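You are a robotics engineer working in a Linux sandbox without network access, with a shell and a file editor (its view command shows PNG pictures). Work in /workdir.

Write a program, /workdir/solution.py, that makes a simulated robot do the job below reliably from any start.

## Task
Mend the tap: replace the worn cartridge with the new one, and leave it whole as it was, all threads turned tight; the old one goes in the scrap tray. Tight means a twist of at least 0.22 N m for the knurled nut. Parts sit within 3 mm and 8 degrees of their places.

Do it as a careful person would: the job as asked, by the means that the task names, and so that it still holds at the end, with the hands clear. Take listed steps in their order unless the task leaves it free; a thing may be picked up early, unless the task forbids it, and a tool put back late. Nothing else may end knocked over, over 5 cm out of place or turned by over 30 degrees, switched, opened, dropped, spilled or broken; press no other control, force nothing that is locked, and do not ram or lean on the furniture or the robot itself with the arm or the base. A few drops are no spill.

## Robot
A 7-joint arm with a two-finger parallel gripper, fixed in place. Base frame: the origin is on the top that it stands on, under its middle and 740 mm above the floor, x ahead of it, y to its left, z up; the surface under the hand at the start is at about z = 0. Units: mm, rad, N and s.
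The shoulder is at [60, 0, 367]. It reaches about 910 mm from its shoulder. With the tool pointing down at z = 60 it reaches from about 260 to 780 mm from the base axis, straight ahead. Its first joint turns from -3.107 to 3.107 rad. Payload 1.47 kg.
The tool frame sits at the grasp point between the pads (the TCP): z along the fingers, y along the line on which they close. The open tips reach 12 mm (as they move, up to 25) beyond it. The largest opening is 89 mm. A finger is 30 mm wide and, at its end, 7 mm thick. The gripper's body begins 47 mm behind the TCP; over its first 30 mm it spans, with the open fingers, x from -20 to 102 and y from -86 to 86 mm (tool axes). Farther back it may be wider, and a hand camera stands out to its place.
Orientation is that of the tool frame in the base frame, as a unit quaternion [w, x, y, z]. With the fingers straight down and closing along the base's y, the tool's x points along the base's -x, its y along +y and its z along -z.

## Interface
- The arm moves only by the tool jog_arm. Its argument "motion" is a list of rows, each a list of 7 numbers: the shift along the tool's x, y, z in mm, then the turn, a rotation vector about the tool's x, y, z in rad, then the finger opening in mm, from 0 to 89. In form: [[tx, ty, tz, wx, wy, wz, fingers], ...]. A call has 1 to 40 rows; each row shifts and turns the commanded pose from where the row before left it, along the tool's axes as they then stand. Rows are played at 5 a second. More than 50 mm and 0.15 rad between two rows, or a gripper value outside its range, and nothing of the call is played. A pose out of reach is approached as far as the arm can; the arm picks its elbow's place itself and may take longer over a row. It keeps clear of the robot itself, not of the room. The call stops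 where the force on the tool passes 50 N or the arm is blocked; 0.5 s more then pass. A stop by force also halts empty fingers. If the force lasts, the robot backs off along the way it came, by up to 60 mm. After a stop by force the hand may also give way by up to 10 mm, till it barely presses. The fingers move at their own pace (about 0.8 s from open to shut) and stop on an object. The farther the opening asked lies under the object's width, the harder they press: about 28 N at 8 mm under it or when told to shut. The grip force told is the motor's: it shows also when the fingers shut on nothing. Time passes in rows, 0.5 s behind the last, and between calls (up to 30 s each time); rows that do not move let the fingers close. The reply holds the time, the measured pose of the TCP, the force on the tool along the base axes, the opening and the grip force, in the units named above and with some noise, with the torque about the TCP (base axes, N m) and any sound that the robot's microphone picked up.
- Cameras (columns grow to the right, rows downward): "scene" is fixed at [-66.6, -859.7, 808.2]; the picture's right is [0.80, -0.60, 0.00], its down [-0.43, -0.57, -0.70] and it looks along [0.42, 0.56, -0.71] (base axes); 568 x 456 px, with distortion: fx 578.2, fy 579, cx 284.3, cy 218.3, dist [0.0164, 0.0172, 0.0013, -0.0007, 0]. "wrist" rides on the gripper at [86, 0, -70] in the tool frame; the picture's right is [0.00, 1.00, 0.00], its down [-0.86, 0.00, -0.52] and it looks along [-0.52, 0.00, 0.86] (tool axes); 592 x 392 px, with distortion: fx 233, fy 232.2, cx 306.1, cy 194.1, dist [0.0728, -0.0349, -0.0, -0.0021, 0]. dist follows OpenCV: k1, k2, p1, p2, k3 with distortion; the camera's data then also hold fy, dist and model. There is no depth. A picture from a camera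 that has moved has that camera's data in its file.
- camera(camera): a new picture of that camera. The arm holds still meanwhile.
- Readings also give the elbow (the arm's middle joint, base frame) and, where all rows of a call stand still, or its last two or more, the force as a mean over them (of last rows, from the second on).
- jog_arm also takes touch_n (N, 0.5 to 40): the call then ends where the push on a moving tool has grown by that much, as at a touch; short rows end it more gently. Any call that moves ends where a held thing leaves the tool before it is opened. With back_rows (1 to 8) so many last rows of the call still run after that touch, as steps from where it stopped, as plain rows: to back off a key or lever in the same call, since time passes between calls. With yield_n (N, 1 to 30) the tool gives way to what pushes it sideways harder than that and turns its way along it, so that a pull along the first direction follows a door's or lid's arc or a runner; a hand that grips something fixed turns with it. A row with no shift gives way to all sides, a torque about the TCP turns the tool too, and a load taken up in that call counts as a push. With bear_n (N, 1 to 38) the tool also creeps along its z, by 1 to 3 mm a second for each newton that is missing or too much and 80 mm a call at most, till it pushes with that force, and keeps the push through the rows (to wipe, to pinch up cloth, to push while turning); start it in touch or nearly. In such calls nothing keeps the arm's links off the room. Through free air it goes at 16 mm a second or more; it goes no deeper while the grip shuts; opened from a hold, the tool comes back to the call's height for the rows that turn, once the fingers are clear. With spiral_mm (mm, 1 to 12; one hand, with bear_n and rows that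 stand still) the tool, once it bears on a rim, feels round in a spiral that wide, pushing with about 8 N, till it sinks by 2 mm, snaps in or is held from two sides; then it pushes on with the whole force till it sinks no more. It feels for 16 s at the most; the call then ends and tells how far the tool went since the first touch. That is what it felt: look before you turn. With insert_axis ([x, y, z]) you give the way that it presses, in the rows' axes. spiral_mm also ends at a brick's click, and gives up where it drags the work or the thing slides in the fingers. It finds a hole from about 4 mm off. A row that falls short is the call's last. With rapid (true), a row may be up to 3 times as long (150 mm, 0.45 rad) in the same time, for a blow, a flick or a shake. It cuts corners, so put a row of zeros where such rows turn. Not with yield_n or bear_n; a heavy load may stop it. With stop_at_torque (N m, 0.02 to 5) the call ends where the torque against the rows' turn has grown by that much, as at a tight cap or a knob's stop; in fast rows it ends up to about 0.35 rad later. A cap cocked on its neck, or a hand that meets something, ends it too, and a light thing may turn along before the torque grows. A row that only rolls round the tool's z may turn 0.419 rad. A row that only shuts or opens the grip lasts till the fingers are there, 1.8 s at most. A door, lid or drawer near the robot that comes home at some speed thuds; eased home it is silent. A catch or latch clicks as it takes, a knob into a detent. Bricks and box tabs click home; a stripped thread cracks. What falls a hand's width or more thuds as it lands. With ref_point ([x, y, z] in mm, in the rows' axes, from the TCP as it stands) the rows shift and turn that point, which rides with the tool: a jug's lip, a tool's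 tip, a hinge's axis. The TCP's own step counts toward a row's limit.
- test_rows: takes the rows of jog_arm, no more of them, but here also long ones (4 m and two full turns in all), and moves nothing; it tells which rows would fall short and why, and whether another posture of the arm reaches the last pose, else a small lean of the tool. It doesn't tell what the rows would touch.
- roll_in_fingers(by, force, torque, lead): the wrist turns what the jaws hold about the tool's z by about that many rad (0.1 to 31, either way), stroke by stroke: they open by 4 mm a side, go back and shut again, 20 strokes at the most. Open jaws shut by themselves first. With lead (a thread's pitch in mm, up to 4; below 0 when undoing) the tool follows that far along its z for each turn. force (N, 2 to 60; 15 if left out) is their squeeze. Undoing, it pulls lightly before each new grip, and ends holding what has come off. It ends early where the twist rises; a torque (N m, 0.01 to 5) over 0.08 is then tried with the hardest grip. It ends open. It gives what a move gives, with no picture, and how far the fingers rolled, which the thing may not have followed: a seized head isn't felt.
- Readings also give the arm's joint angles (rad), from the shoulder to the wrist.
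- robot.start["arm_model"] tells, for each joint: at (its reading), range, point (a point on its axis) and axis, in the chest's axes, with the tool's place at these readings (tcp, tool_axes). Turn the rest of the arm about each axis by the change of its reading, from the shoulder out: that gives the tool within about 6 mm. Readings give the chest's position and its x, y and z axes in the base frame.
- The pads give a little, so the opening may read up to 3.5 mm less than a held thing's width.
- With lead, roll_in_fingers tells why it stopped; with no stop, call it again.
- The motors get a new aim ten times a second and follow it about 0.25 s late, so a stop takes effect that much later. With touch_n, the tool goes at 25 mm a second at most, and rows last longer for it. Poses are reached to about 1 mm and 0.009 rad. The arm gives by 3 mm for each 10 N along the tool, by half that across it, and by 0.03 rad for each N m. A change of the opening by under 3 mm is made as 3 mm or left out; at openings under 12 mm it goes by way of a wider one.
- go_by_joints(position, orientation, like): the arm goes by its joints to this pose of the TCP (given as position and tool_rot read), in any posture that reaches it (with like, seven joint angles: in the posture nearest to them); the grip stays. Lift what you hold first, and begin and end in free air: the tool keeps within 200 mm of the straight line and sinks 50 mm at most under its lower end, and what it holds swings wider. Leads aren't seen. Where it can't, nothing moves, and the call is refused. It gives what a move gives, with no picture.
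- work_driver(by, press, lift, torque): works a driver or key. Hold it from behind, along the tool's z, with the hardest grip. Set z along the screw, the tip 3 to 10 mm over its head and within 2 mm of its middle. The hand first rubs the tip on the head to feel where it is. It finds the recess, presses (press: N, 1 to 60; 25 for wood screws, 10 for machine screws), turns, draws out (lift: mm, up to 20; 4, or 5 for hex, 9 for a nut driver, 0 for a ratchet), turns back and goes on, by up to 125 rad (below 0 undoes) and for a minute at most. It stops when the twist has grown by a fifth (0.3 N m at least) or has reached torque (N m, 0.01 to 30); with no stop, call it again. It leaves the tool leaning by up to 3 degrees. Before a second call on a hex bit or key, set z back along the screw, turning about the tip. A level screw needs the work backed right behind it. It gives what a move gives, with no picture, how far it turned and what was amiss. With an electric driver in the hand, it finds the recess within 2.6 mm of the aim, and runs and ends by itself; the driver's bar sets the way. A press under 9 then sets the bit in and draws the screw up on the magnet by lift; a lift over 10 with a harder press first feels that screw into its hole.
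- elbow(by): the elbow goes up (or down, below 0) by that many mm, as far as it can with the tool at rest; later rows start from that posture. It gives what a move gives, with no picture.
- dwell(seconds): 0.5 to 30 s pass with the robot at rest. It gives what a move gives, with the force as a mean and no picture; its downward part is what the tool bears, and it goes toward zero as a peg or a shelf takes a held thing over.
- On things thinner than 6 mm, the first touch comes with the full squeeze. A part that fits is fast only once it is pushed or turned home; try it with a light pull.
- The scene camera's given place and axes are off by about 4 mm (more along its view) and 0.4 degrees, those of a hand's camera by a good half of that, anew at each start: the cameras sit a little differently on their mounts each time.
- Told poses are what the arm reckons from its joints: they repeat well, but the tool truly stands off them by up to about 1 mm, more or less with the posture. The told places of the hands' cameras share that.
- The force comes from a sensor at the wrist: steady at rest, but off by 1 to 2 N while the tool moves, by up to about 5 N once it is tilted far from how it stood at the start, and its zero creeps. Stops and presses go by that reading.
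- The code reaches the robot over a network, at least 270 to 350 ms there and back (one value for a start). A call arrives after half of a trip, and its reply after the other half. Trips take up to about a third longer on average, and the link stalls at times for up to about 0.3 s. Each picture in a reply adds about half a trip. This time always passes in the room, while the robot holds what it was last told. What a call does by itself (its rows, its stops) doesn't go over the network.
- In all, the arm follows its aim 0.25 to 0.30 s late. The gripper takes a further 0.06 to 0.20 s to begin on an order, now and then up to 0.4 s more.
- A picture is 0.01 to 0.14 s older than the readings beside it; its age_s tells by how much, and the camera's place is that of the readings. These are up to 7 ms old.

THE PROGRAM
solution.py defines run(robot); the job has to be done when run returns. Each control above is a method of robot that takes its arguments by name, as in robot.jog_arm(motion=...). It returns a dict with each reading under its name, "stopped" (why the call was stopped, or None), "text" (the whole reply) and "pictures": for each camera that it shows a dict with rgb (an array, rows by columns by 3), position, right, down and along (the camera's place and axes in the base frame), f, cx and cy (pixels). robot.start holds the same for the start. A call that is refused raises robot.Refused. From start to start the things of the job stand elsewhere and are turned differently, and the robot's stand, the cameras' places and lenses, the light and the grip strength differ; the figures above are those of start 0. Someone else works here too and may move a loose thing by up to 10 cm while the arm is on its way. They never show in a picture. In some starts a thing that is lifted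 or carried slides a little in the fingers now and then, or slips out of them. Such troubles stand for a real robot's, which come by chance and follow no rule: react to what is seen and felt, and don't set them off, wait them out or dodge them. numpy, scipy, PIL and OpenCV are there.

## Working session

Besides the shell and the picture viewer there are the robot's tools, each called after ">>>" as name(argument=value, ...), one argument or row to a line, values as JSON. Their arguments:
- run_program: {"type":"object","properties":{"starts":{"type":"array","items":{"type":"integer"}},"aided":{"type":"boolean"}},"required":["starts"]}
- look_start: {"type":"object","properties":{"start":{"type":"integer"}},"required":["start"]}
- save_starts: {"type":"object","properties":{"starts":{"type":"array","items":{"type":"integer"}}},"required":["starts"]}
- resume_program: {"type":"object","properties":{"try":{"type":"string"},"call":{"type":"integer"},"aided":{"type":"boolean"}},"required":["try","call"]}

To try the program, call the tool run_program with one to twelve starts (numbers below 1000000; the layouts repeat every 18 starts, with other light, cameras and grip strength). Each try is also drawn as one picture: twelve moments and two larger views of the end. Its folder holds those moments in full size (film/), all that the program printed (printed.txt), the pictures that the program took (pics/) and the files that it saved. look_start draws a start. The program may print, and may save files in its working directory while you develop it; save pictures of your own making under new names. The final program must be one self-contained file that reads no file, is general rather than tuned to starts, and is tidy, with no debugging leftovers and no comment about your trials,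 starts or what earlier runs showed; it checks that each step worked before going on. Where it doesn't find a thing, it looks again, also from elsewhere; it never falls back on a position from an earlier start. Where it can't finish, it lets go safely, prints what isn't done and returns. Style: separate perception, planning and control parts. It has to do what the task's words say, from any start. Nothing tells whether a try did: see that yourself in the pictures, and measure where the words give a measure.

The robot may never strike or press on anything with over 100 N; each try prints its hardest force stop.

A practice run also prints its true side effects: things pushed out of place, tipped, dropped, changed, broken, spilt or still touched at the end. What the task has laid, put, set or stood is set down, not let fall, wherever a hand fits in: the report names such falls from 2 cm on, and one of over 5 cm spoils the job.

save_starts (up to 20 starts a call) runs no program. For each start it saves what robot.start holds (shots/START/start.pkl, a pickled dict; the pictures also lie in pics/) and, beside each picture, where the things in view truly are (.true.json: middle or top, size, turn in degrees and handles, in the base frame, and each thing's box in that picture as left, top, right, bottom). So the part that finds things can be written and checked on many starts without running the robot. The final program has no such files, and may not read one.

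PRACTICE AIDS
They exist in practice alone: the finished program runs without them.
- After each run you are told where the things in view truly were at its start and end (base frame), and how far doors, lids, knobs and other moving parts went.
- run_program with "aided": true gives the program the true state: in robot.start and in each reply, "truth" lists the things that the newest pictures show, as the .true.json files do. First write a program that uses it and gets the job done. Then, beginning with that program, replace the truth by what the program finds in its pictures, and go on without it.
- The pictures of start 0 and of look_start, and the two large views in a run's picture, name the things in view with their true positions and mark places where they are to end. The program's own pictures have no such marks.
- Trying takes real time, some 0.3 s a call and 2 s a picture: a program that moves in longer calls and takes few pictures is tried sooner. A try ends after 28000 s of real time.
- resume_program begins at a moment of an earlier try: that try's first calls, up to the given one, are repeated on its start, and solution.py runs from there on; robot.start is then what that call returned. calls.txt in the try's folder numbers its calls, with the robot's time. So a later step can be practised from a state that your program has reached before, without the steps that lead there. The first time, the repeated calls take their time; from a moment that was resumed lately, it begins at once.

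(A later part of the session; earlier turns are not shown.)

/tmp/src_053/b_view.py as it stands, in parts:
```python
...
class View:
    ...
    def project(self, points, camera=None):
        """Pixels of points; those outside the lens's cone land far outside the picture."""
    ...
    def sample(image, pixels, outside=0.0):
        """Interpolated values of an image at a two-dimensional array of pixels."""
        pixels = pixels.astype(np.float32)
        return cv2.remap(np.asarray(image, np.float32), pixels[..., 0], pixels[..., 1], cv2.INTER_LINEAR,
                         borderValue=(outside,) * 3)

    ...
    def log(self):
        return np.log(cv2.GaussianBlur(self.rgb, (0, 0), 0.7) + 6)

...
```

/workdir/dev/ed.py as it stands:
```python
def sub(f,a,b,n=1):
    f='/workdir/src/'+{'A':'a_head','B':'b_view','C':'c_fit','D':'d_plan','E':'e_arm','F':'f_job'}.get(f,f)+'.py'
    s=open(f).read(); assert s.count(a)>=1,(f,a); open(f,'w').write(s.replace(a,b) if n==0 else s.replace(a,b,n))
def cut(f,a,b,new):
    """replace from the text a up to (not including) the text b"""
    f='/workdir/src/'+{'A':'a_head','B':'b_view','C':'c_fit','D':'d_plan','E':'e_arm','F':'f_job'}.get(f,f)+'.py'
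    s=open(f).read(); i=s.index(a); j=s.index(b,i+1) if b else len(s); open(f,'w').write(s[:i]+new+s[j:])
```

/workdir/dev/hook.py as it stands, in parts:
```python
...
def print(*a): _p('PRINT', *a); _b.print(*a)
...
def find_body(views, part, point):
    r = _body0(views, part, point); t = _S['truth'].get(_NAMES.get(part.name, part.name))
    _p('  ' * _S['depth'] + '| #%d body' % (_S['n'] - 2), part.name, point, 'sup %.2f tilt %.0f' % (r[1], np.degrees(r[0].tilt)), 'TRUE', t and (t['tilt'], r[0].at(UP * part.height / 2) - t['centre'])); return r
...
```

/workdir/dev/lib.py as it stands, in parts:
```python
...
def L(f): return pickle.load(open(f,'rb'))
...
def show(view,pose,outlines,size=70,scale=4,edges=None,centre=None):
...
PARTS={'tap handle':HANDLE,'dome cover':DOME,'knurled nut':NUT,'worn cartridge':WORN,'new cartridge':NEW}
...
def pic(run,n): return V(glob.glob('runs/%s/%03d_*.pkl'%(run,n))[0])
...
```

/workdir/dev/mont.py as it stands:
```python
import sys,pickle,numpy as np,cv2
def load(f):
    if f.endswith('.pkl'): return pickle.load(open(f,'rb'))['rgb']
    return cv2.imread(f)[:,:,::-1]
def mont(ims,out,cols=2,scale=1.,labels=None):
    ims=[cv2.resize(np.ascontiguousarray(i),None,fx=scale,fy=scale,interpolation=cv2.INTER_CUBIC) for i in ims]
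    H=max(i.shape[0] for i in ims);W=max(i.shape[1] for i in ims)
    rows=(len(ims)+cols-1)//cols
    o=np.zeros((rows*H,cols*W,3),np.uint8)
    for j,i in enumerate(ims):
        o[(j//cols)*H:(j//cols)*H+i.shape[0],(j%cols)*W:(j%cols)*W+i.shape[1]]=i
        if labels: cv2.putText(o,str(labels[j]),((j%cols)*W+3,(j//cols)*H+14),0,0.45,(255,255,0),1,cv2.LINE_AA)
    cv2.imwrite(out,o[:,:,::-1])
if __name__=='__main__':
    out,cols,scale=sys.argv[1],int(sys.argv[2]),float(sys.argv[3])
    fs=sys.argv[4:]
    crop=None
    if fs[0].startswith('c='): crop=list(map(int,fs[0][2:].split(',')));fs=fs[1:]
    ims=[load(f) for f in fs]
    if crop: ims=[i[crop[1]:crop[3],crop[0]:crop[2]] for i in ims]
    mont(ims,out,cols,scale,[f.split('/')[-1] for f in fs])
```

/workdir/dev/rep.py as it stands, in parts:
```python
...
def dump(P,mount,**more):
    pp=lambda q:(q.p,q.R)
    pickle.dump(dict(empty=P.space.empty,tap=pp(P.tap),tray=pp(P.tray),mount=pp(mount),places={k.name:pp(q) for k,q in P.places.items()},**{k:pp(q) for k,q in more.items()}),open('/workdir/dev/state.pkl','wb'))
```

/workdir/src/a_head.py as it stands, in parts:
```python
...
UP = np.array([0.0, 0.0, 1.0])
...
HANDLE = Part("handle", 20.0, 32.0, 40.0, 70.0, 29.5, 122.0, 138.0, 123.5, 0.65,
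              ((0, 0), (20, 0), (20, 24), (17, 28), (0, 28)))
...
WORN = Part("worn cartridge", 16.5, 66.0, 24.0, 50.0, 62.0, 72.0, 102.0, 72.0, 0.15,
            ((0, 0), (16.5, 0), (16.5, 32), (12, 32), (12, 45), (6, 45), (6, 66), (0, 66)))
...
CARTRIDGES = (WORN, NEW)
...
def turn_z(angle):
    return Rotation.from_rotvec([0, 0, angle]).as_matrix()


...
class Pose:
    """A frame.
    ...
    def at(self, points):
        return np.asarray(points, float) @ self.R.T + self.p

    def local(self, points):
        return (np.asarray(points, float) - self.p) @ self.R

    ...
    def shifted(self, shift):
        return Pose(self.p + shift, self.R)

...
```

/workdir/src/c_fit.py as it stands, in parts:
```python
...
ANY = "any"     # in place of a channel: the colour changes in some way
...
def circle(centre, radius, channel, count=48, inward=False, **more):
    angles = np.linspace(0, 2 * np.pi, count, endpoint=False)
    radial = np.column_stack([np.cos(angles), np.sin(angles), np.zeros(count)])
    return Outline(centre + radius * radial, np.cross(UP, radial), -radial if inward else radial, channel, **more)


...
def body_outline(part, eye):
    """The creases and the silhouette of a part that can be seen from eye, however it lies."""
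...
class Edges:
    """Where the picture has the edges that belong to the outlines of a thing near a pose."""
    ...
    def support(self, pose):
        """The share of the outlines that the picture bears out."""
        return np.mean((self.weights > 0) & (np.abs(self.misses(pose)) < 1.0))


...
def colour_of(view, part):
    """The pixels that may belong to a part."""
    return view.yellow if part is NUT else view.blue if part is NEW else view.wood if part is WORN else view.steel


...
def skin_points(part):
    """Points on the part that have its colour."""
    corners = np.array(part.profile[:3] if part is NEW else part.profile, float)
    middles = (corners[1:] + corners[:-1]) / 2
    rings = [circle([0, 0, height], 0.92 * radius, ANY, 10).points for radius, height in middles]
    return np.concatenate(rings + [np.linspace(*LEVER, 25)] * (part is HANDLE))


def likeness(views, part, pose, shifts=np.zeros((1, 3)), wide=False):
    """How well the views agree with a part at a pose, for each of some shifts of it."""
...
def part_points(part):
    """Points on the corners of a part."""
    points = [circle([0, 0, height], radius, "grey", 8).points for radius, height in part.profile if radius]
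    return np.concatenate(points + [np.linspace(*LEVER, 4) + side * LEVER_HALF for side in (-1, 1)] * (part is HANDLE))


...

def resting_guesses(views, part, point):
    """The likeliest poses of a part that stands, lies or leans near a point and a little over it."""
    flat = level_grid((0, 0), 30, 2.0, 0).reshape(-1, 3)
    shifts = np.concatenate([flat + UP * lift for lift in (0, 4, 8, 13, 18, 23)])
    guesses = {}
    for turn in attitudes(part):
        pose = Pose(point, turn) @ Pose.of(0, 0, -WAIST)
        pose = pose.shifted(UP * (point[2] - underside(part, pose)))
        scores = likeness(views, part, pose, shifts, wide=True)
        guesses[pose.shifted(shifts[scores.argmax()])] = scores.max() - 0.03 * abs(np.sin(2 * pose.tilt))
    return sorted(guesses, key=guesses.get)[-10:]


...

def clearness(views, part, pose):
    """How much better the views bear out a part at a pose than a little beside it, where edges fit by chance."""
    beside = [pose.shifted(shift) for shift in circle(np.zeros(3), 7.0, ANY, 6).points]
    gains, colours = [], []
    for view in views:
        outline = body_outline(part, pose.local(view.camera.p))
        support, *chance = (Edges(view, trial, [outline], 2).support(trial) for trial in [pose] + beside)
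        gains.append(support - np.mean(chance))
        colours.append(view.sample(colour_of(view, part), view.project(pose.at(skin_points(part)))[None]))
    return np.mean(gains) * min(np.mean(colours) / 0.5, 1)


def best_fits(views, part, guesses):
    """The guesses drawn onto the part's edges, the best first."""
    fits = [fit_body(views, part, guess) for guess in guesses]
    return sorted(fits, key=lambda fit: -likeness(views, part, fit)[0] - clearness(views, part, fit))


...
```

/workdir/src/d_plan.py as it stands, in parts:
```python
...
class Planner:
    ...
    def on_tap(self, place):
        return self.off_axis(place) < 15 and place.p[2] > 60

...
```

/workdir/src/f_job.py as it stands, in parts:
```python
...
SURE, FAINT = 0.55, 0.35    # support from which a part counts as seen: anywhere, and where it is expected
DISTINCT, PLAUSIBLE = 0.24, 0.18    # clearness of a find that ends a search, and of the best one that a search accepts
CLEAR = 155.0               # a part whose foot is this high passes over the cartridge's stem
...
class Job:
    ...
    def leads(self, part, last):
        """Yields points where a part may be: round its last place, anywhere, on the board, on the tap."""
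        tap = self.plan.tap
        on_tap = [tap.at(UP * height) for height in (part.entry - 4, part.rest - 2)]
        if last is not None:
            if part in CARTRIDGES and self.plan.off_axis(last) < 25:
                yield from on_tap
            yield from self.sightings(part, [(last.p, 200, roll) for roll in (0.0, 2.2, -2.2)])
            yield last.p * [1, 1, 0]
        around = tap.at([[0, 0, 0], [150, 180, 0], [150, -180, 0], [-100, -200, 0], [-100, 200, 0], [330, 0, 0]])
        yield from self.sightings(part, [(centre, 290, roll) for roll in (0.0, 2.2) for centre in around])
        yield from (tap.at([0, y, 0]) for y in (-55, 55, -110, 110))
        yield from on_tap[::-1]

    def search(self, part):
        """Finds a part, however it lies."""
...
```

```bash
cd /workdir; cat dev/lib.py dev/v.py dev/sum.sh; cat dev/t27.py; cat dev/rep.py
```

```text
import pickle,json,time,sys,glob,re
sys.path.insert(0,'dev')
from mont import mont
exec(''.join(open(f).read() for f in sorted(glob.glob('src/[a-d]_*.py'))))
np.set_printoptions(precision=2,suppress=True,linewidth=200)
def L(f): return pickle.load(open(f,'rb'))
NOM=Pose(np.array([85.6,0.2,70.6]),Rotation.from_rotvec(np.radians([109.7,-109.7,-30.57])).as_matrix())
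def V(f,mount=None):
    d=L(f)
    if d['rgb'].ndim<3: d['rgb']=cv2.imdecode(d['rgb'],1)
    hand=Pose(*d['hand']) if 'hand' in d else Pose(d['tcp'],d['R']*[1,-1,-1])
    cam=hand@mount if mount is not None else Pose(*d['camera']) if 'camera' in d else told_camera(d) if d['f']>400 else hand@NOM
    v=View(d,cam,hand); v.truth={t['name']:t for t in d.get('truth') or []}; v.d=d; v.f=f
    return v
def show(view,pose,outlines,size=70,scale=4,edges=None,centre=None):
    c=view.project(pose.at(np.mean(np.concatenate([o.points for o in outlines]),0)) if centre is None else centre).round().astype(int)
    M=np.array([[scale,0,-(c[0]-size)*scale],[0,scale,-(c[1]-size)*scale]],float)
    im=cv2.warpAffine(view.rgb.astype(np.uint8),M,(2*size*scale,2*size*scale),flags=cv2.INTER_CUBIC)
    for o in outlines:
        for p in view.project(pose.at(o.points)): cv2.circle(im,tuple(np.round((M@[*p,1])*16).astype(int)),16,(255,0,255),-1,cv2.LINE_AA,4)
    if edges is not None:
        for p,w in zip(edges.pixels,edges.weights):
            if w>0: cv2.circle(im,tuple(np.round((M@[*p,1])*16).astype(int)),14,(0,255,255),-1,cv2.LINE_AA,4)
    return im
PARTS={'tap handle':HANDLE,'dome cover':DOME,'knurled nut':NUT,'worn cartridge':WORN,'new cartridge':NEW}
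def true(v,part):
    t=v.truth.get([k for k in PARTS if PARTS[k] is part][0])
    if not t: return None
    c=np.array(t['centre'],float); y=np.radians(t['yaw']-90); f=np.array([np.cos(y),np.sin(y),0])
    c-=f*(27.5 if part is HANDLE else 1.5 if part in CARTRIDGES else 0); c[2]-=part.height/2
    return Pose.of(*c,y)
def pic(run,n): return V(glob.glob('runs/%s/%03d_*.pkl'%(run,n))[0])
def planner(run,upto,tray=None):
    P=Planner(); d=pic(run,upto).d; P.tap=Pose(*d['tap'])
    P.places={p:Pose(*d['places'][p.name]) for p in PARTS.values() if p.name in d['places']}
    P.tray=tray or find_tray(pic(run,1))
    for n in range(1,upto):
        v=pic(run,n)
        if n==1 or v.hand.p[2]>130: P.space.carve(v,P.tap)
        if n==6: P.space.explain(P.blocks()+[b for p in (HANDLE,DOME) for b in part_blocks(p,P.home(p))]+part_blocks(NEW,true(pic(run,1),NEW) or true(pic(run,2),NEW)))
    P.space.explain(P.blocks())
    return P
def topmap(P,marks=(),z=(12,120,240)):
    g=level_grid((300,0),620,4.0,0); im=np.full(g.shape,255,np.uint8)
    for k,h in enumerate(z): im[P.space.distance(g+UP*h)<0]=200-70*k
    im[np.min([b.distance(g+UP*12) for b in P.blocks()],0)<0]=(200,120,40)
    im=np.ascontiguousarray(cv2.resize(im,None,fx=2,fy=2,interpolation=0))
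    px=lambda p:(int((p[1]+620)/2),int((p[0]-300+620)/2))
    cv2.circle(im,px(SHOULDER),6,(0,0,0),2)
    for i,h in enumerate(marks): cv2.line(im,px(h.p),px(h.at(UP*247)),(255,0,0) if i==0 else (0,0,255),1); cv2.circle(im,px(h.p),3,(255,0,0) if i==0 else (0,0,255),-1)
    return im[::-1,::-1].copy()
exec(open('dev/lib.py').read())
run=sys.argv[1]
ims=[pic(run,int(n)).rgb.astype(np.uint8) for n in sys.argv[2:]]
mont(ims,'/tmp/m.png',2,1,sys.argv[2:])
#!/bin/sh
# short story of the recoveries in a run: the last body fit of each search, grasps, parks, mishaps
python3 - "$@" <<'PY'
import sys,re
L=open(f'/workdir/runs/{sys.argv[1]}/log.txt').read().split('\n'); body=[]; out=[]
for i,l in enumerate(L):
    s=l.strip()
    if ' body ' in s: body.append(s); continue
    key=s.startswith(('take_awk','take_stand','set_down','PRINT','FORCED','untwist','raise_el','| SHORT')) or 'passed its limit' in s
    if key:
        if body:
            b=max(body,key=lambda b: float(re.search(r'sup (\S+)',b)[1])); out.append('  [%d looks] '%len(body)+b[2:].replace('array','')[:130]); body=[]
        if s.startswith('take_awk'): s+=' '+next((x.strip() for x in L[i+1:i+6] if '->' in x),'')
        out.append(s[:120])
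a,b=(map(int,sys.argv[2:4]) if len(sys.argv)>2 else (0,999)); print('\n'.join(out[a:b]))
PY
exec(open('dev/lib.py').read())
ims=[]
for s in (231,237,238,239,240,241,242,244,245,246,247):
    run='048_start%d'%s; n=int(sorted(glob.glob('runs/%s/*see_lug*'%run))[0].split('/')[-1][:3]); P=planner(run,n)
    P.places.pop(NEW,None); start=Pose.of(*P.tap.at([90,40,80]),0.3)
    held=Pose.of(0,0,0,0,0.52).inverse()@Pose(np.array([-17,0,-18.]),turn_y(np.pi/2))
    t=time.time(); hs=P.parkings(NEW,held,start); pts=hand_points(55,True)
    w=P.carriages(start,wrist_roll(start),hs[0].shifted(UP*42),NEW,held)[0]
    print(s,len(hs),'%.1fs'%(time.time()-t),[(round(radius_of(h.p)),round(P.cost(h,pts,P.blocks()))) for h in hs[:4]],'peak',round(max(q.p[2] for q in w)))
    ims.append(topmap(P,hs[:12]))
mont(ims,'/tmp/m.png',4,0.55)
exec(open('dev/lib.py').read())
from PIL import Image
class Rep:
    def __init__(s,run):
        s.run=run; s.files=sorted(glob.glob('runs/%s/pics/*.png'%run))
        d=s.raw(s.files[1]); 
        # start pose: fingers down
        s.mount0=None
    def raw(s,f):
        d=json.load(open(f[:-4]+'.json')); d['rgb']=np.asarray(Image.open(f).convert('RGB')); return d
    def view(s,n,told_mount,mount):
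        f=glob.glob('runs/%s/pics/%03d_*.png'%(s.run,n))[0]; d=s.raw(f); c=told_camera(d)
        if 'scene' in f: return View(d,c)
        hand=c@told_mount.inverse(); return View(d,hand@mount,hand)
def survey(run,told):
    r=Rep(run); ns=[int(f.split('/')[-1][:3]) for f in r.files[2:8]]
    scene=r.view(ns[0],told,told); board=find_board(scene); views=[r.view(n,told,told) for n in ns[1:]]
    dots,score=find_dots(views[-2:],board.p,45,HANDLE.home+DOT_HEIGHT)
    flipped=abs(wrap(dots.yaw-board.yaw))>np.pi/2
    tap,mount,support=calibrate(views,Pose.of(*dots.p[:2],0,board.yaw+np.pi*flipped),told)
    return r,tap,mount,scene,views
def told_of(run):
    d=L(glob.glob('runs/%s/002_*.pkl'%run)[0]); return Pose(*d['hand']).inverse()@told_camera(d)
def rebuild(run,ref,upto,places):
    told=told_of(ref); r,tap,mount,scene,views=survey(run,told)
    P=Planner(); P.tap=tap; P.tray=find_tray(scene); P.places={p:P.home(p) for p in (HANDLE,DOME,NUT,WORN)}
    for v in [scene]+views: P.space.carve(v,tap)
    P.space.explain(P.blocks())
    for f in r.files[8:]:
        n=int(f.split('/')[-1][:3])
        if n<=upto:
            v=r.view(n,told,mount)
            if v.hand and v.hand.p[2]>130: P.space.carve(v,tap)
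    P.places=places; P.space.explain(P.blocks())
    return P,(lambda n:r.view(n,told,mount)),mount
def dump(P,mount,**more):
    pp=lambda q:(q.p,q.R)
    pickle.dump(dict(empty=P.space.empty,tap=pp(P.tap),tray=pp(P.tray),mount=pp(mount),places={k.name:pp(q) for k,q in P.places.items()},**{k:pp(q) for k,q in more.items()}),open('/workdir/dev/state.pkl','wb'))
```

```bash
cd /workdir; python3 dev/v.py 060_start283 1 2 3 4 5 6; grep -v "^ *travel\|WOUND\|ROLL" runs/060*/log.txt | cut -c1-190 | sed -n 90,170p
```

```text
      | #60 strays [] TRUE [414.0, -54.0, 127.0]
      | #61 find worn cartridge (290, 0.0) sup 0.29 [516.7  15.5   0. ] err [-115.    44.9  -94.5] -127deg tilt 20
      | #61 strays [] TRUE [414.0, -54.0, 127.0]
      | #62 find worn cartridge (290, 0.0) sup 0.35 [ 335.5 -164.8    0. ] err [ 97.   93.8 -94.5] -127deg tilt 20
      | #62 strays [] TRUE [414.0, -54.0, 127.0]
      | #63 find worn cartridge (290, 0.0) sup 0.41 [385.1 251.   -0. ] err [-296.2   83.6  -93.8] -127deg tilt 20
      | #63 strays [] TRUE [414.0, -54.0, 127.0]
      inspect t=779 worn cartridge 
          raise_elbow t=779
        | #64 body worn cartridge [445.7 -13.8   0. ] sup 0.16 tilt 92 TRUE (20, array([  11.9,  -23.7, -111.2]))
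      inspect t=796 worn cartridge 
        | #67 body worn cartridge [367.7 -91.4   0. ] sup 0.15 tilt 107 TRUE (20, array([ -40.7,   10.1, -115.4]))
      inspect t=818 worn cartridge 
        | #70 body worn cartridge [484.7  25.    0. ] sup 0.13 tilt 82 TRUE (20, array([  81.4,  101.7, -110.8]))
      inspect t=839 worn cartridge 
        | #73 body worn cartridge [ 328.8 -130.2    0. ] sup 0.15 tilt 105 TRUE (20, array([ -93.8,  -98.5, -112.2]))
      inspect t=860 worn cartridge 
        | #76 body worn cartridge [406.7 -52.6  70. ] sup 0.25 tilt 154 TRUE (20, array([ -4.6,   2.9, -25.3]))
    take_awkward t=880 worn cartridge
      choose t=880 
        -> [415.7 -54.3 134. ] y-27 p-0 r0.3
  choose t=904 
    -> [547.8 204.8  69.3] y-34 p-26 r1.0
    | way -15,-21,182 -15,-35,182 -15,-49,176 -14,-63,158 -13,-77,128 -10,-92,108 -8,-107,108 -4,-122,108 0,-136,108 4,-151,108 9,-166,108 15,-181,108 21,-196,108 29,-211,108 36,-225,108 45,
  see_tray t=915
    -> [559. 188.   0.] y58 p-0 r-0.7
  set_down t=915 [547.8 204.8  69.3] y-34 p-26 r1.0
    check_hold t=923
    -> True
  search t=928 worn cartridge
    | #80 find worn cartridge (200, 0.0) sup 0.50 [473.7  53.3   0. ] err [-135.1 -107.6   -4. ] -114deg tilt 0
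    | #80 strays [[552.0, 202.0]] TRUE [558.0, 205.0, 37.0]
    inspect t=933 worn cartridge 
      | #81 body worn cartridge [551.6 201.8   0. ] sup 0.23 tilt 0 TRUE (0, array([ 0.6, -1.1, -1. ]))
    inspect t=953 worn cartridge 
        raise_elbow t=953
      | #84 body worn cartridge [473.7  53.3   0. ] sup 0.12 tilt 87 TRUE (0, array([ -59.5, -162. ,  -18.6]))
    | #87 find worn cartridge (200, 0.0) sup 0.20 [404.4 266.2   0. ] err [ -22.8 -164.8   -4.5] -114deg tilt 0
    | #87 strays [[560.0, 210.0]] TRUE [558.0, 205.0, 37.0]
    | #88 find worn cartridge (200, 0.0) sup 0.27 [517.8  22.    0. ] err [-61.1 175.9  -2.9] -114deg tilt 0
    | #88 strays [[564.0, 202.0]] TRUE [558.0, 205.0, 37.0]
    | #89 find worn cartridge (290, 0.0) sup 0.36 [515.1  10.5  -0. ] err [ -14.6 -197.4   -3.9] -114deg tilt 0
    | #89 strays [[563.0, 215.0]] TRUE [558.0, 205.0, 37.0]
    inspect t=996 worn cartridge 
      | #90 body worn cartridge [515.1  10.5  -0. ] sup 0.13 tilt 108 TRUE (0, array([ -55.4, -164.9,  -11.4]))
    | #93 find worn cartridge (290, 0.0) sup 0.27 [ 339.3 -162.4   -0. ] err [  14.5 -426.4   -5.4] -114deg tilt 0
    | #93 strays [[397.0, 283.0]] TRUE [558.0, 205.0, 37.0]
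    | #94 find worn cartridge (290, 0.0) sup 0.46 [371.7 -42.9  -0. ] err [-276.1 -139.6   -4.1] -114deg tilt 0
    | #94 strays [[557.0, 201.0]] TRUE [558.0, 205.0, 37.0]
    inspect t=1032 worn cartridge 
      | #95 body worn cartridge [371.7 -42.9  -0. ] sup 0.12 tilt 162 TRUE (0, array([-144.6, -274. ,   23.1]))
    | #98 find worn cartridge (290, 0.0) sup 0.32 [ 612.3 -238.6   -0. ] err [  41.3 -443.5   -5.7] -114deg tilt 0
    | #98 strays [[555.0, 206.0]] TRUE [558.0, 205.0, 37.0]
    | #99 find worn cartridge (290, 0.0) sup 0.34 [ 340.8 -165.5    0. ] err [  96.7 -417.5   -3.1] -114deg tilt 0
    | #99 strays [] TRUE [558.0, 205.0, 37.0]
    | #100 find worn cartridge (290, 0.0) sup 0.00 None 
    | #100 strays [] TRUE [558.0, 205.0, 37.0]
      raise_elbow t=1075
    | #101 find worn cartridge (290, 0.0) sup 0.31 [471.6  53.7  -0. ] err [167.9  42.9  -4.2] -114deg tilt 0
    | #101 strays [] TRUE [558.0, 205.0, 37.0]
    | #102 find worn cartridge (290, 0.0) sup 0.47 [ 296.7 -119.7    0. ] err [359.9 209.   -1.5] -114deg tilt 0
    | #102 strays [] TRUE [558.0, 205.0, 37.0]
    inspect t=1088 worn cartridge 
      | #103 body worn cartridge [ 296.7 -119.7    0. ] sup 0.12 tilt 109 TRUE (0, array([-248.2, -311.4,  -21.8]))
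    | #106 find worn cartridge (290, 0.0) sup 0.36 [405.8 257.6   0. ] err [ -27.6 -159.7   -4.2] -114deg tilt 0
    | #106 strays [[565.0, 209.0]] TRUE [558.0, 205.0, 37.0]
    | #107 find worn cartridge (290, 0.0) sup 0.28 [ 721.9 -180.5   -0. ] err [225.9 351.   -1.4] -114deg tilt 0
    | #107 strays [[559.0, 218.0]] TRUE [558.0, 205.0, 37.0]
    | #108 find worn cartridge (290, 0.0) sup 0.33 [ 336.  -164.3    0. ] err [285.6 321.5  -6.1] -114deg tilt 0
    | #108 strays [] TRUE [558.0, 205.0, 37.0]
    | #109 find worn cartridge (290, 0.0) sup 0.43 [385.2 250.1   0. ] err [-107.  -144.1   -4. ] -114deg tilt 0
    | #109 strays [] TRUE [558.0, 205.0, 37.0]
    inspect t=1134 worn cartridge 
        raise_elbow t=1134
      | #110 body worn cartridge [445.7 -13.8   0. ] sup 0.13 tilt 109 TRUE (0, array([-131.8, -283.1,  -22.5]))
    inspect t=1150 worn cartridge 
      | #113 body worn cartridge [367.7 -91.4   0. ] sup 0.13 tilt 94 TRUE (0, array([-178.1, -243.4,  -19. ]))
    inspect t=1172 worn cartridge 
      | #116 body worn cartridge [484.7  25.    0. ] sup 0.17 tilt 82 TRUE (0, array([ -62.6, -157.1,  -20.4]))
    inspect t=1193 worn cartridge 
      | #119 body worn cartridge [ 328.8 -130.2    0. ] sup 0.14 tilt 83 TRUE (0, array([-232.7, -353.5,  -23.4]))
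```

View /tmp/m.png

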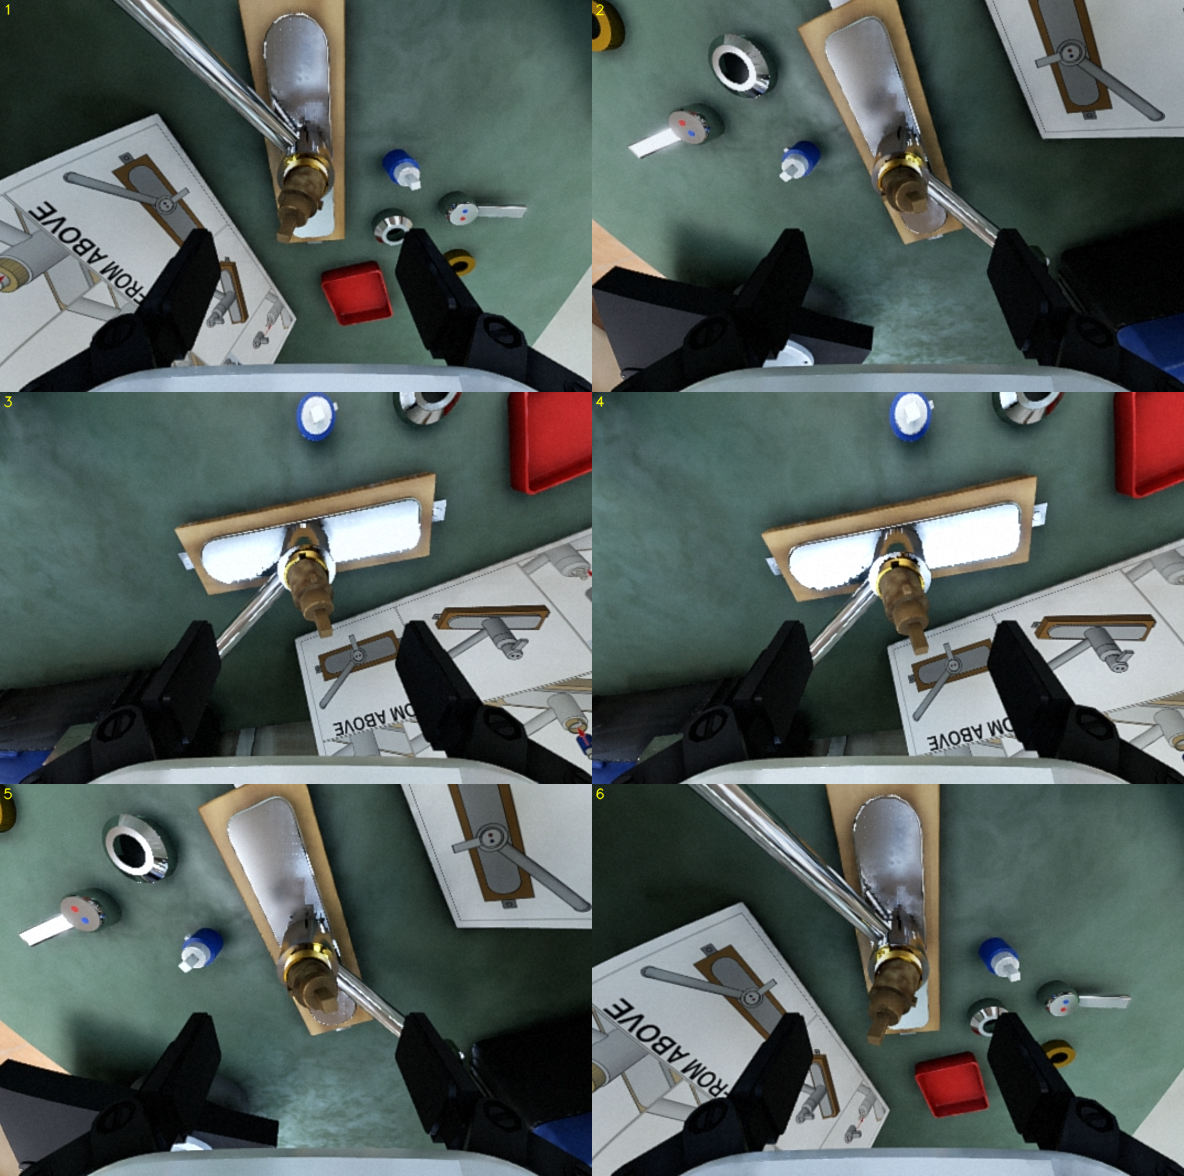

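```bash
cd /workdir; cat > /tmp/t.py <<'E'
exec(open('dev/lib.py').read())
att0=attitudes
def attitudes(part): return [t for t in att0(part) if t[2,2]>0.6]
run='060_start283'
for n,z in ((1,98),(1,70),(4,70),(4,98),(76,70),(76,98)):
    vs=[pic(run,n+k) for k in range(3)]; tap=Pose(*vs[0].d['tap']); t=vs[0].truth['worn cartridge']
    t0=time.time(); p,s=find_body(vs,WORN,tap.at(UP*z))
    print(n,z,'%.2f tilt %.0f'%(s,np.degrees(p.tilt)),p.at(UP*33)-t['centre'],t['tilt'],'%.1fs'%(time.time()-t0), 'like %.2f'%likeness(vs,WORN,p)[0])
E
python3 /tmp/t.py
# on-tap inspections in all earlier hook runs
grep -H " body " runs/*/log.txt | grep -v " 0\. \]" | grep -v -- "-0\. \]" | grep -v " 0\.\]" | grep -v -- "-0\.\]" | cut -c1-200 | sed 's/  */ /g' | tail -50
```

```text
1 98 0.10 tilt 4 [0.06 2.06 1.58] 20 1.8s like 0.48
1 70 0.20 tilt 20 [ 2.11 -0.69 -1.09] 20 1.8s like 0.65
4 70 0.18 tilt 21 [ 2.6  -1.02  0.79] 20 1.8s like 0.60
4 98 0.13 tilt 22 [ 4.39 -0.83  4.78] 20 1.8s like 0.51
76 70 0.17 tilt 20 [ 1.91 -0.43  0.19] 20 1.8s like 0.64
76 98 0.09 tilt 24 [ 8.46 -4.2   6.51] 20 1.8s like 0.44
runs/030_start103/log.txt: | #40 body new cartridge [331.1 32.9 -0.1] sup 0.64 tilt 0 TRUE (0, array([-1.1, -1.8, 0.1]))
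runs/031_start101/log.txt: | #61 body new cartridge [583.5 194.1 70. ] sup 0.01 tilt 90 TRUE (0, array([ 4.5, 183.8, 53.8]))
runs/031_start101/log.txt: | #91 body new cartridge [583.5 194.1 70. ] sup 0.00 tilt 91 TRUE (0, array([ 4.2, 189.1, 61.1]))
runs/031_start101/log.txt: | #129 body new cartridge [583.5 194.1 70. ] sup 0.01 tilt 90 TRUE (0, array([ 9.2, 153.9, 57.2]))
runs/031_start101/log.txt: | #159 body new cartridge [583.5 194.1 70. ] sup 0.00 tilt 108 TRUE (0, array([ 6.4, 145.8, 53. ]))
runs/031_start101/log.txt: | #189 body new cartridge [583.5 194.1 70. ] sup 0.00 tilt 108 TRUE (0, array([ 6.1, 152.8, 53. ]))
runs/032_start101/log.txt: | #194 body handle [583.4 194. 121.5] sup 0.30 tilt 25 TRUE (90, array([ 144.1, -130.5, 128.2]))
runs/032_start101/log.txt: | #302 body handle [583.4 194. 121.5] sup 0.30 tilt 23 TRUE (90, array([ 141.8, -133.1, 129.6]))
runs/032_start101/log.txt: | #404 body handle [583.4 194. 121.5] sup 0.26 tilt 177 TRUE (90, array([ 152.5, -133.4, 118.3]))
runs/032_start101/log.txt: | #503 body handle [583.4 194. 121.5] sup 0.29 tilt 24 TRUE (90, array([ 143. , -130.7, 128.3]))
runs/032_start101/log.txt: | #605 body handle [583.4 194. 121.5] sup 0.28 tilt 24 TRUE (90, array([ 144.2, -123. , 128.4]))
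runs/042_start3/log.txt: | #149 body handle [ 400.2 -324.9 121.5] sup 0.36 tilt 168 TRUE (90, array([-183.3, -264.6, 125.1]))
runs/042_start8/log.txt: | #118 body handle [549.8 274.8 121.5] sup 0.31 tilt 157 TRUE (90, array([-16.3, 71.9, 118.3]))
runs/042_start8/log.txt: | #220 body handle [549.8 274.8 121.5] sup 0.39 tilt 109 TRUE (90, array([-15.1, 70.5, 123.4]))
runs/042_start8/log.txt: | #316 body handle [549.8 274.8 121.5] sup 0.34 tilt 152 TRUE (90, array([-16.5, 72.8, 120.2]))
runs/054_start263/log.txt: | #25 body new cartridge [574.5 -12. -0.1] sup 0.23 tilt 1 TRUE (0, array([-1.8, -1.4, 0.5]))
runs/054_start263/log.txt: | #51 body new cartridge [583.1 193.7 70. ] sup 0.00 tilt 155 TRUE (0, array([ 1.1, 192.4, 66. ]))
runs/060_start283/log.txt: | #1 body worn cartridge [406.7 -52.6 98. ] sup 0.13 tilt 131 TRUE (20, array([-1.1, -5.5, -5.5]))
runs/060_start283/log.txt: | #4 body worn cartridge [406.7 -52.6 70. ] sup 0.18 tilt 21 TRUE (20, array([ 2.6, -1. , 0.8]))
runs/060_start283/log.txt: | #76 body worn cartridge [406.7 -52.6 70. ] sup 0.25 tilt 154 TRUE (20, array([ -4.6, 2.9, -25.3]))
runs/060_start283/log.txt: | #122 body worn cartridge [406.7 -52.6 70. ] sup 0.11 tilt 131 TRUE (0, array([-145.5, -261.3, 58.1]))
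runs/060_start283/log.txt: | #125 body worn cartridge [406.7 -52.6 98. ] sup 0.07 tilt 131 TRUE (0, array([-158.8, -264.5, 81.5]))
```

```bash
cd /workdir; for r in $(ls runs | cut -c1-3 | sort -u); do n=$(cat runs/${r}_*/log.txt 2>/dev/null | grep -c " body "); p=$(ls runs/${r}_*/*inspect*.pkl 2>/dev/null | wc -l); [ "$n" -gt 0 ] && echo -n "$r:$n/$p "; done; echo; df -h /workdir | tail -1; cat runs/04[4-9]*/log.txt runs/05*/log.txt | grep " body " | awk '{print $4}' | sort | uniq -c
```

```text
030:10/30 031:36/108 032:214/642 034:28/84 036:3/9 037:17/51 041:20/60 042:162/486 043:45/135 044:33/99 045:18/54 046:7/21 047:11/33 048:30/90 049:25/75 054:31/93 055:23/69 057:4/12 060:28/84 
/dev/vda        252G  9.8G   72G  13% /
     22 dome
     65 handle
     26 knurled
     15 new
     54 worn
```

```bash
cd /workdir; cat > dev/t28.py <<'E'
import os
os.environ['OMP_NUM_THREADS']='1'; os.environ['OPENBLAS_NUM_THREADS']='1'
exec(open('dev/lib.py').read())
cv2.setNumThreads(1)
from multiprocessing import Pool
jobs=[]
for f in sorted(glob.glob('runs/0[3-6]*/log.txt')):
    run=f.split('/')[1]
    if run[:3] in ('032',): continue
    for l in open(f):
        m=re.search(r'#(\d+) body (.*?) \[(.*?)\]',l)
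        if m: jobs.append((run,int(m[1]),m[2],[float(x) for x in m[3].split()]))
NAMES={'handle':'tap handle'}
def work(j):
    run,n,name,pt=j; key=NAMES.get(name,name); part=PARTS[key]
    try:
        vs=[pic(run,n+k) for k in range(3)]
        p,s=find_body(vs,part,np.array(pt))
    except Exception as e: return None
    t=next((v.truth[key] for v in vs if key in v.truth),None)
    return dict(run=run,n=n,key=key,pt=pt,p=p.p,R=p.R,s=s,t=t)
if __name__=='__main__':
    print(len(jobs),flush=True)
    with Pool(2) as P: out=[r for r in P.map(work,jobs,4) if r]
    pickle.dump(out,open('/tmp/bodies.pkl','wb')); print(len(out))
E
time python3 dev/t28.py
```

```text
531
Still running in the background as job /tmp/bash_jobs.1000/d0c79b1db423 (pid 13136).
```

```bash
cat /tmp/bash_jobs.1000/d0c79b1db423/std*; ps aux | grep t28 | head; uptime
```

```text
531
agent    13680  0.0  0.0   4320  2680 ?        S    08:30   0:00 grep t28
 08:30:36 up  9:47,  0 users,  load average: 2.00, 2.01, 1.92
```

```bash
cd /workdir; cat /tmp/bash_jobs.1000/d0c79b1db423/std*; cp /tmp/bodies.pkl dev/bodies.pkl; cat > dev/t29.py <<'E'
import os
os.environ['OMP_NUM_THREADS']='1'; os.environ['OPENBLAS_NUM_THREADS']='1'
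exec(open('dev/lib.py').read())
cv2.setNumThreads(1)
from multiprocessing import Pool
B=L('dev/bodies.pkl')
def feats(b):
    part=PARTS[b['key']]; pose=Pose(b['p'],b['R']); vs=[pic(b['run'],b['n']+k) for k in range(3)]
    beside=[pose.shifted(s) for s in circle(np.zeros(3),7.0,ANY,6).points]
    F=[]
    for v in vs:
        o=body_outline(part,pose.local(v.camera.p))
        sup,*ch=(Edges(v,t,[o],2).support(t) for t in [pose]+beside)
        col=colour_of(v,part)
        fill=v.sample(col,v.project(pose.at(skin_points(part)))[None]).mean()
        px=v.project(pose.at(part_points(part)))
        hull=cv2.convexHull(px.astype(np.float32))[:,0]
        c=hull.mean(0); ring=np.concatenate([np.linspace(a,bb,6,endpoint=False) for a,bb in zip(hull,np.roll(hull,-1,0))])
        ring=ring+6*(ring-c)/np.linalg.norm(ring-c,axis=1,keepdims=True)
        spill=v.sample(col,ring[None]).mean()
        F.append((sup,np.mean(ch),fill,spill))
    b['F']=np.array(F); b['like']=likeness(vs,part,pose)[0]
    return b
if __name__=='__main__':
    with Pool(2) as P: out=P.map(feats,B,8)
    pickle.dump(out,open('dev/bodies2.pkl','wb'))
E
time python3 dev/t29.py
```

```text
real	40m9.179s
user	78m11.243s
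sys	0m17.786s
531
531
real	1m20.567s
user	2m20.087s
sys	0m17.505s
```

```bash
cd /workdir; cat > /tmp/t.py <<'E'
exec(open('dev/lib.py').read())
B=L('dev/bodies2.pkl')
def kind(b):
    part=PARTS[b['key']]; t=b['t']; pose=Pose(b['p'],b['R'])
    if not t: return 'absent'
    mid=pose.at([27.5 if part is HANDLE else 0,0,part.height/2]); d=np.linalg.norm(mid-t['centre'])
    if d>35: return 'absent'
    return 'right' if d<8 and abs(np.degrees(pose.tilt)-t['tilt'])<20 else 'wrong'
def sc(b,w):
    F=b['F']; return np.mean(F[:,0]-F[:,1])*min(F[:,2].mean()/0.5,1)+w*np.mean(F[:,2]-F[:,3])
for w in (0,0.1,0.2):
  print('w',w)
  for key in PARTS:
    line=''
    for k in ('right','wrong','absent'):
        s=np.sort([sc(b,w) for b in B if b['key']==key and kind(b)==k])
        line+=' %s(%d) '%(k,len(s))+' '.join('%d'%round(100*x) for x in (s[:8] if k=='right' else s[::-1][:8]))+' |'
    print('  ',key[:5],line)
for key in PARTS:
    for k in ('right','absent'):
        s=np.array([np.mean(b['F'][:,2]-b['F'][:,3]) for b in B if b['key']==key and kind(b)==k]); print(key,k,np.percentile(s,[0,10,50,90,100]) if len(s) else '')
E
python3 /tmp/t.py
```

```text
w 0
   tap h  right(105) 7 11 16 22 25 27 27 27 | wrong(21) 42 32 14 14 13 13 13 12 | absent(147) 22 20 19 17 16 16 16 16 |
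   dome   right(27) 36 37 37 38 39 40 40 40 | wrong(0)  | absent(1) 21 |
   knurl  right(39) 45 47 48 48 49 50 50 50 | wrong(0)  | absent(0)  |
   worn   right(107) 21 22 23 30 30 33 33 33 | wrong(1) 14 | absent(24) 21 18 17 17 15 15 15 15 |
   new c  right(29) 20 22 22 24 28 29 40 41 | wrong(0)  | absent(30) 4 3 2 1 1 1 0 0 |
w 0.1
   tap h  right(105) 14 17 22 29 31 32 32 32 | wrong(21) 49 39 19 18 18 17 16 15 | absent(147) 26 21 21 20 19 18 18 18 |
   dome   right(27) 40 42 43 44 45 46 46 48 | wrong(0)  | absent(1) 23 |
   knurl  right(39) 54 55 55 56 56 57 58 59 | wrong(0)  | absent(0)  |
   worn   right(107) 28 30 32 39 39 41 42 42 | wrong(1) 20 | absent(24) 27 21 19 19 18 18 17 17 |
   new c  right(29) 24 26 27 29 33 34 49 49 | wrong(0)  | absent(30) 6 6 3 3 1 1 0 0 |
w 0.2
   tap h  right(105) 20 22 27 34 36 36 36 37 | wrong(21) 56 46 25 24 23 22 19 18 | absent(147) 30 26 24 23 22 22 21 21 |
   dome   right(27) 45 47 49 49 50 51 54 54 | wrong(0)  | absent(1) 25 |
   knurl  right(39) 60 62 63 64 64 65 66 67 | wrong(0)  | absent(0)  |
   worn   right(107) 34 36 41 48 49 50 52 52 | wrong(1) 26 | absent(24) 32 24 22 21 21 21 21 20 |
   new c  right(29) 29 30 31 35 37 39 56 57 | wrong(0)  | absent(30) 8 8 4 4 2 1 1 0 |
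tap handle right [0.22 0.32 0.58 0.78 0.84]
tap handle absent [-0.    0.04  0.18  0.36  0.56]
dome cover right [0.34 0.49 0.69 0.8  0.82]
dome cover absent [0.19 0.19 0.19 0.19 0.19]
knurled nut right [0.6  0.67 0.88 0.95 0.98]
knurled nut absent 
worn cartridge right [0.65 0.83 0.91 0.95 0.98]
worn cartridge absent [0.07 0.12 0.25 0.38 0.62]
new cartridge right [0.42 0.45 0.75 1.   1.  ]
new cartridge absent [-0.05 -0.03  0.    0.1   0.23]
```

```bash
cd /workdir; sed -i 's/for w in (0,0.1,0.2):/for w in (0.25,0.3):/' /tmp/t.py; cat >> /tmp/t.py <<'E'
ims=[];lab=[]
sel=[b for b in B if (kind(b)!='right' and sc(b,0.2)>0.255) or (kind(b)=='right' and sc(b,0.2)<0.315)]
for b in sel:
    part=PARTS[b['key']]; pose=Pose(b['p'],b['R']); v=pic(b['run'],b['n']+1)
    print(b['run'],b['n'],b['key'],kind(b),'%.2f %.2f'%(sc(b,0),sc(b,0.2)),'tilt %.0f'%np.degrees(pose.tilt),pose.p,b['t'] and (b['t']['centre'],b['t']['tilt']))
    ims.append(show(v,pose,[body_outline(part,pose.local(v.camera.p))],size=60,scale=2)); lab.append('%d %s'%(len(lab),kind(b)))
mont(ims,'/tmp/m.png',5,1,lab)
E
python3 /tmp/t.py
```

```text
w 0.25
   tap h  right(105) 23 24 30 35 38 38 38 39 | wrong(21) 59 50 28 27 26 24 20 20 | absent(147) 32 28 26 25 24 24 24 23 |
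   dome   right(27) 47 50 52 52 53 54 58 58 | wrong(0)  | absent(1) 25 |
   knurl  right(39) 63 65 67 68 68 69 70 71 | wrong(0)  | absent(0)  |
   worn   right(107) 38 40 45 53 53 54 57 57 | wrong(1) 28 | absent(24) 35 26 25 23 23 22 22 21 |
   new c  right(29) 31 32 33 38 39 41 60 60 | wrong(0)  | absent(30) 9 9 4 4 2 1 1 0 |
w 0.3
   tap h  right(105) 27 27 33 37 39 40 40 40 | wrong(21) 63 53 31 29 29 27 22 21 | absent(147) 34 31 28 27 27 27 26 26 |
   dome   right(27) 50 52 54 55 55 57 61 61 | wrong(0)  | absent(1) 26 |
   knurl  right(39) 66 68 71 71 72 74 74 75 | wrong(0)  | absent(0)  |
   worn   right(107) 41 43 50 57 58 58 61 61 | wrong(1) 31 | absent(24) 38 28 27 25 24 24 23 23 |
   new c  right(29) 33 35 35 40 42 44 64 64 | wrong(0)  | absent(30) 10 10 5 5 2 1 1 0 |
tap handle right [0.22 0.32 0.58 0.78 0.84]
tap handle absent [-0.    0.04  0.18  0.36  0.56]
dome cover right [0.34 0.49 0.69 0.8  0.82]
dome cover absent [0.19 0.19 0.19 0.19 0.19]
knurled nut right [0.6  0.67 0.88 0.95 0.98]
knurled nut absent 
worn cartridge right [0.65 0.83 0.91 0.95 0.98]
worn cartridge absent [0.07 0.12 0.25 0.38 0.62]
new cartridge right [0.42 0.45 0.75 1.   1.  ]
new cartridge absent [-0.05 -0.03  0.    0.1   0.23]
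031_start101 100 new cartridge right 0.22 0.31 tilt 1 [569.4   17.9   -1.16] ([571.0, 19.0, 33.0], 0)
031_start101 133 new cartridge right 0.22 0.30 tilt 0 [570.05  18.08  -0.89] ([571.0, 19.0, 33.0], 0)
031_start101 163 new cartridge right 0.20 0.29 tilt 1 [570.04  18.14  -0.33] ([571.0, 19.0, 33.0], 0)
041_start6 22 tap handle absent 0.22 0.30 tilt 14 [ 32.85 225.95  14.63] ([54.0, 208.0, 14.0], 177)
041_start6 80 tap handle wrong 0.32 0.46 tilt 149 [ 30.74 224.32  28.29] ([54.0, 208.0, 14.0], 177)
041_start6 84 tap handle wrong 0.42 0.56 tilt 148 [ 28.95 223.15  25.95] ([54.0, 208.0, 14.0], 177)
042_start3 68 tap handle right 0.16 0.27 tilt 91 [559.97 -86.71  19.47] ([554.0, -57.0, 16.0], 90)
042_start8 297 tap handle absent 0.15 0.26 tilt 50 [655.64 278.68  20.66] ([581.0, 211.0, 16.0], 90)
042_start8 343 tap handle right 0.11 0.22 tilt 178 [596.2  166.09  34.01] ([573.0, 150.0, 14.0], 177)
044_start8 18 tap handle right 0.07 0.20 tilt 95 [502.87 137.18  20.2 ] ([492.0, 107.0, 16.0], 90)
060_start283 1 worn cartridge wrong 0.14 0.26 tilt 131 [428.72 -40.18 143.12] ([414.0, -54.0, 127.0], 20)
060_start283 57 worn cartridge absent 0.21 0.32 tilt 155 [ 343.04 -142.99   62.2 ] ([414.0, -54.0, 127.0], 20)
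```

View /tmp/m.png

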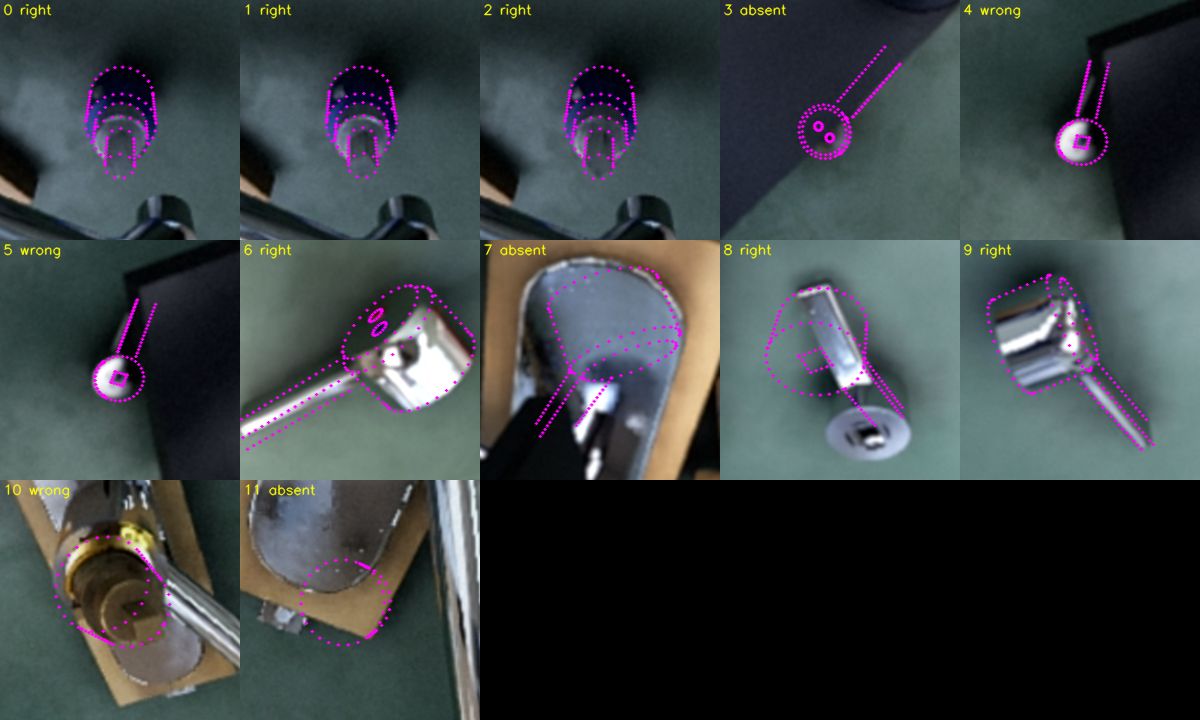

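```bash
cd /workdir; cp -r src /tmp/src_060; cat > /tmp/e.py <<'E'
exec(open('/workdir/dev/ed.py').read())
cut('C','def clearness(','def best_fits(','''def halo(pixels):
    """A ring of pixels a little outside the hull of some."""
    hull = cv2.convexHull(pixels.astype(np.float32))[:, 0]
    ring = np.linspace(hull, np.roll(hull, -1, 0), 6, endpoint=False).reshape(-1, 2)
    outward = ring - hull.mean(0)
    return ring + 6 * outward / (np.linalg.norm(outward, axis=1, keepdims=True) + 1e-6)


def clearness(views, part, pose):
    """How much better the views bear out a part's edges and colour at a pose than a little beside it."""
    beside = [pose.shifted(shift) for shift in circle(np.zeros(3), 7.0, ANY, 6).points]
    found = []
    for view in views:
        outline = body_outline(part, pose.local(view.camera.p))
        support, *chance = (Edges(view, trial, [outline], 2).support(trial) for trial in [pose] + beside)
        areas = view.project(pose.at(skin_points(part))), halo(view.project(pose.at(part_points(part))))
        colours = [view.sample(colour_of(view, part), pixels[None]).mean() for pixels in areas]
        found.append([support - np.mean(chance), *colours])
    gain, inside, outside = np.mean(found, 0)
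    return gain * min(inside / 0.5, 1) + 0.3 * (inside - outside)


''')
cut('C','def attitudes(','def resting_guesses(','''def attitudes(part, perched):
    """Turns with which a part may rest: the whole handle in four ways, a round part leaning any way.

    A part that is perched on the tap is about upright, and a cartridge does not stand on its stem.
    """
    if part is HANDLE:
        rests = Rotation.from_euler("YXZ", [[0, 0, 0], [177, 0, 0], [0, 90, -9], [0, -90, 9]], degrees=True).as_matrix()
        counts = [48] * 4
    else:
        tilts = np.radians([0, 25, 50, 72, 90, 108, 130] + [155, 180] * (part not in CARTRIDGES))
        rests, counts = map(turn_y, tilts), np.maximum(np.round(32 * np.sin(tilts)), 1).astype(int)
    return [turn_z(2 * np.pi * step / count) @ rest for rest, count in zip(rests, counts) for step in range(count)
            if rest[2, 2] > 0.6 or not perched]


''')
sub('C','for turn in attitudes(part):','for turn in attitudes(part, perched=point[2] > 60):')
sub('F','DISTINCT, PLAUSIBLE = 0.24, 0.18','DISTINCT, PLAUSIBLE = 0.33, 0.28')
sub('F','''on_tap = [tap.at(UP * height) for height in (part.entry - 4, part.rest - 2)]''','''on_tap = [tap.at(UP * height) for height in (part.rest - 2, part.entry - 4)]''')
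sub('F','yield from on_tap[::-1]','yield from on_tap')
E
python3 /tmp/e.py; cat > /tmp/t2.py <<'E'
exec(open('dev/lib.py').read())
run='060_start283'
for n,z in ((1,98),(1,70),(4,70),(76,70),(122,70),(122,98),(57,0),(81,0)):
    vs=[pic(run,n+k) for k in range(3)]; tap=Pose(*vs[0].d['tap']); t=vs[0].truth['worn cartridge']
    pt={57:[338.5,-165.7,0],81:[551.6,201.8,0]}.get(n)
    t0=time.time(); p,s=find_body(vs,WORN,np.array(pt) if pt else tap.at(UP*z))
    print(n,z,'%.2f tilt %.0f'%(s,np.degrees(p.tilt)),p.at(UP*33)-t['centre'],t['tilt'],'%.1fs'%(time.time()-t0), 'like %.2f'%likeness(vs,WORN,p)[0])
E
python3 /tmp/t2.py; sed -i "s/if run\[:3\] in ('032',): continue/if run[:3] < '043': continue/; s#/tmp/bodies.pkl#/tmp/bodies3.pkl#" dev/t28.py; (python3 dev/t28.py > /tmp/t28.out 2>&1 &)
```

```text
1 98 0.26 tilt 4 [0.06 2.06 1.58] 20 1.9s like 0.48
1 70 0.43 tilt 20 [ 2.11 -0.69 -1.09] 20 1.8s like 0.65
4 70 0.37 tilt 21 [ 2.58 -1.    0.13] 20 1.7s like 0.59
76 70 0.36 tilt 20 [ 1.91 -0.43  0.19] 20 1.7s like 0.64
122 70 0.16 tilt 2 [-150.66 -258.43   64.28] 0 1.7s like 0.44
122 98 0.06 tilt 21 [-167.66 -272.81   94.76] 0 3.3s like 0.31
57 0 0.23 tilt 88 [ -93.15  -96.35 -112.11] 20 2.7s like 0.42
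81 0 0.50 tilt 0 [ 0.55 -1.07 -1.07] 0 2.8s like 0.68
```

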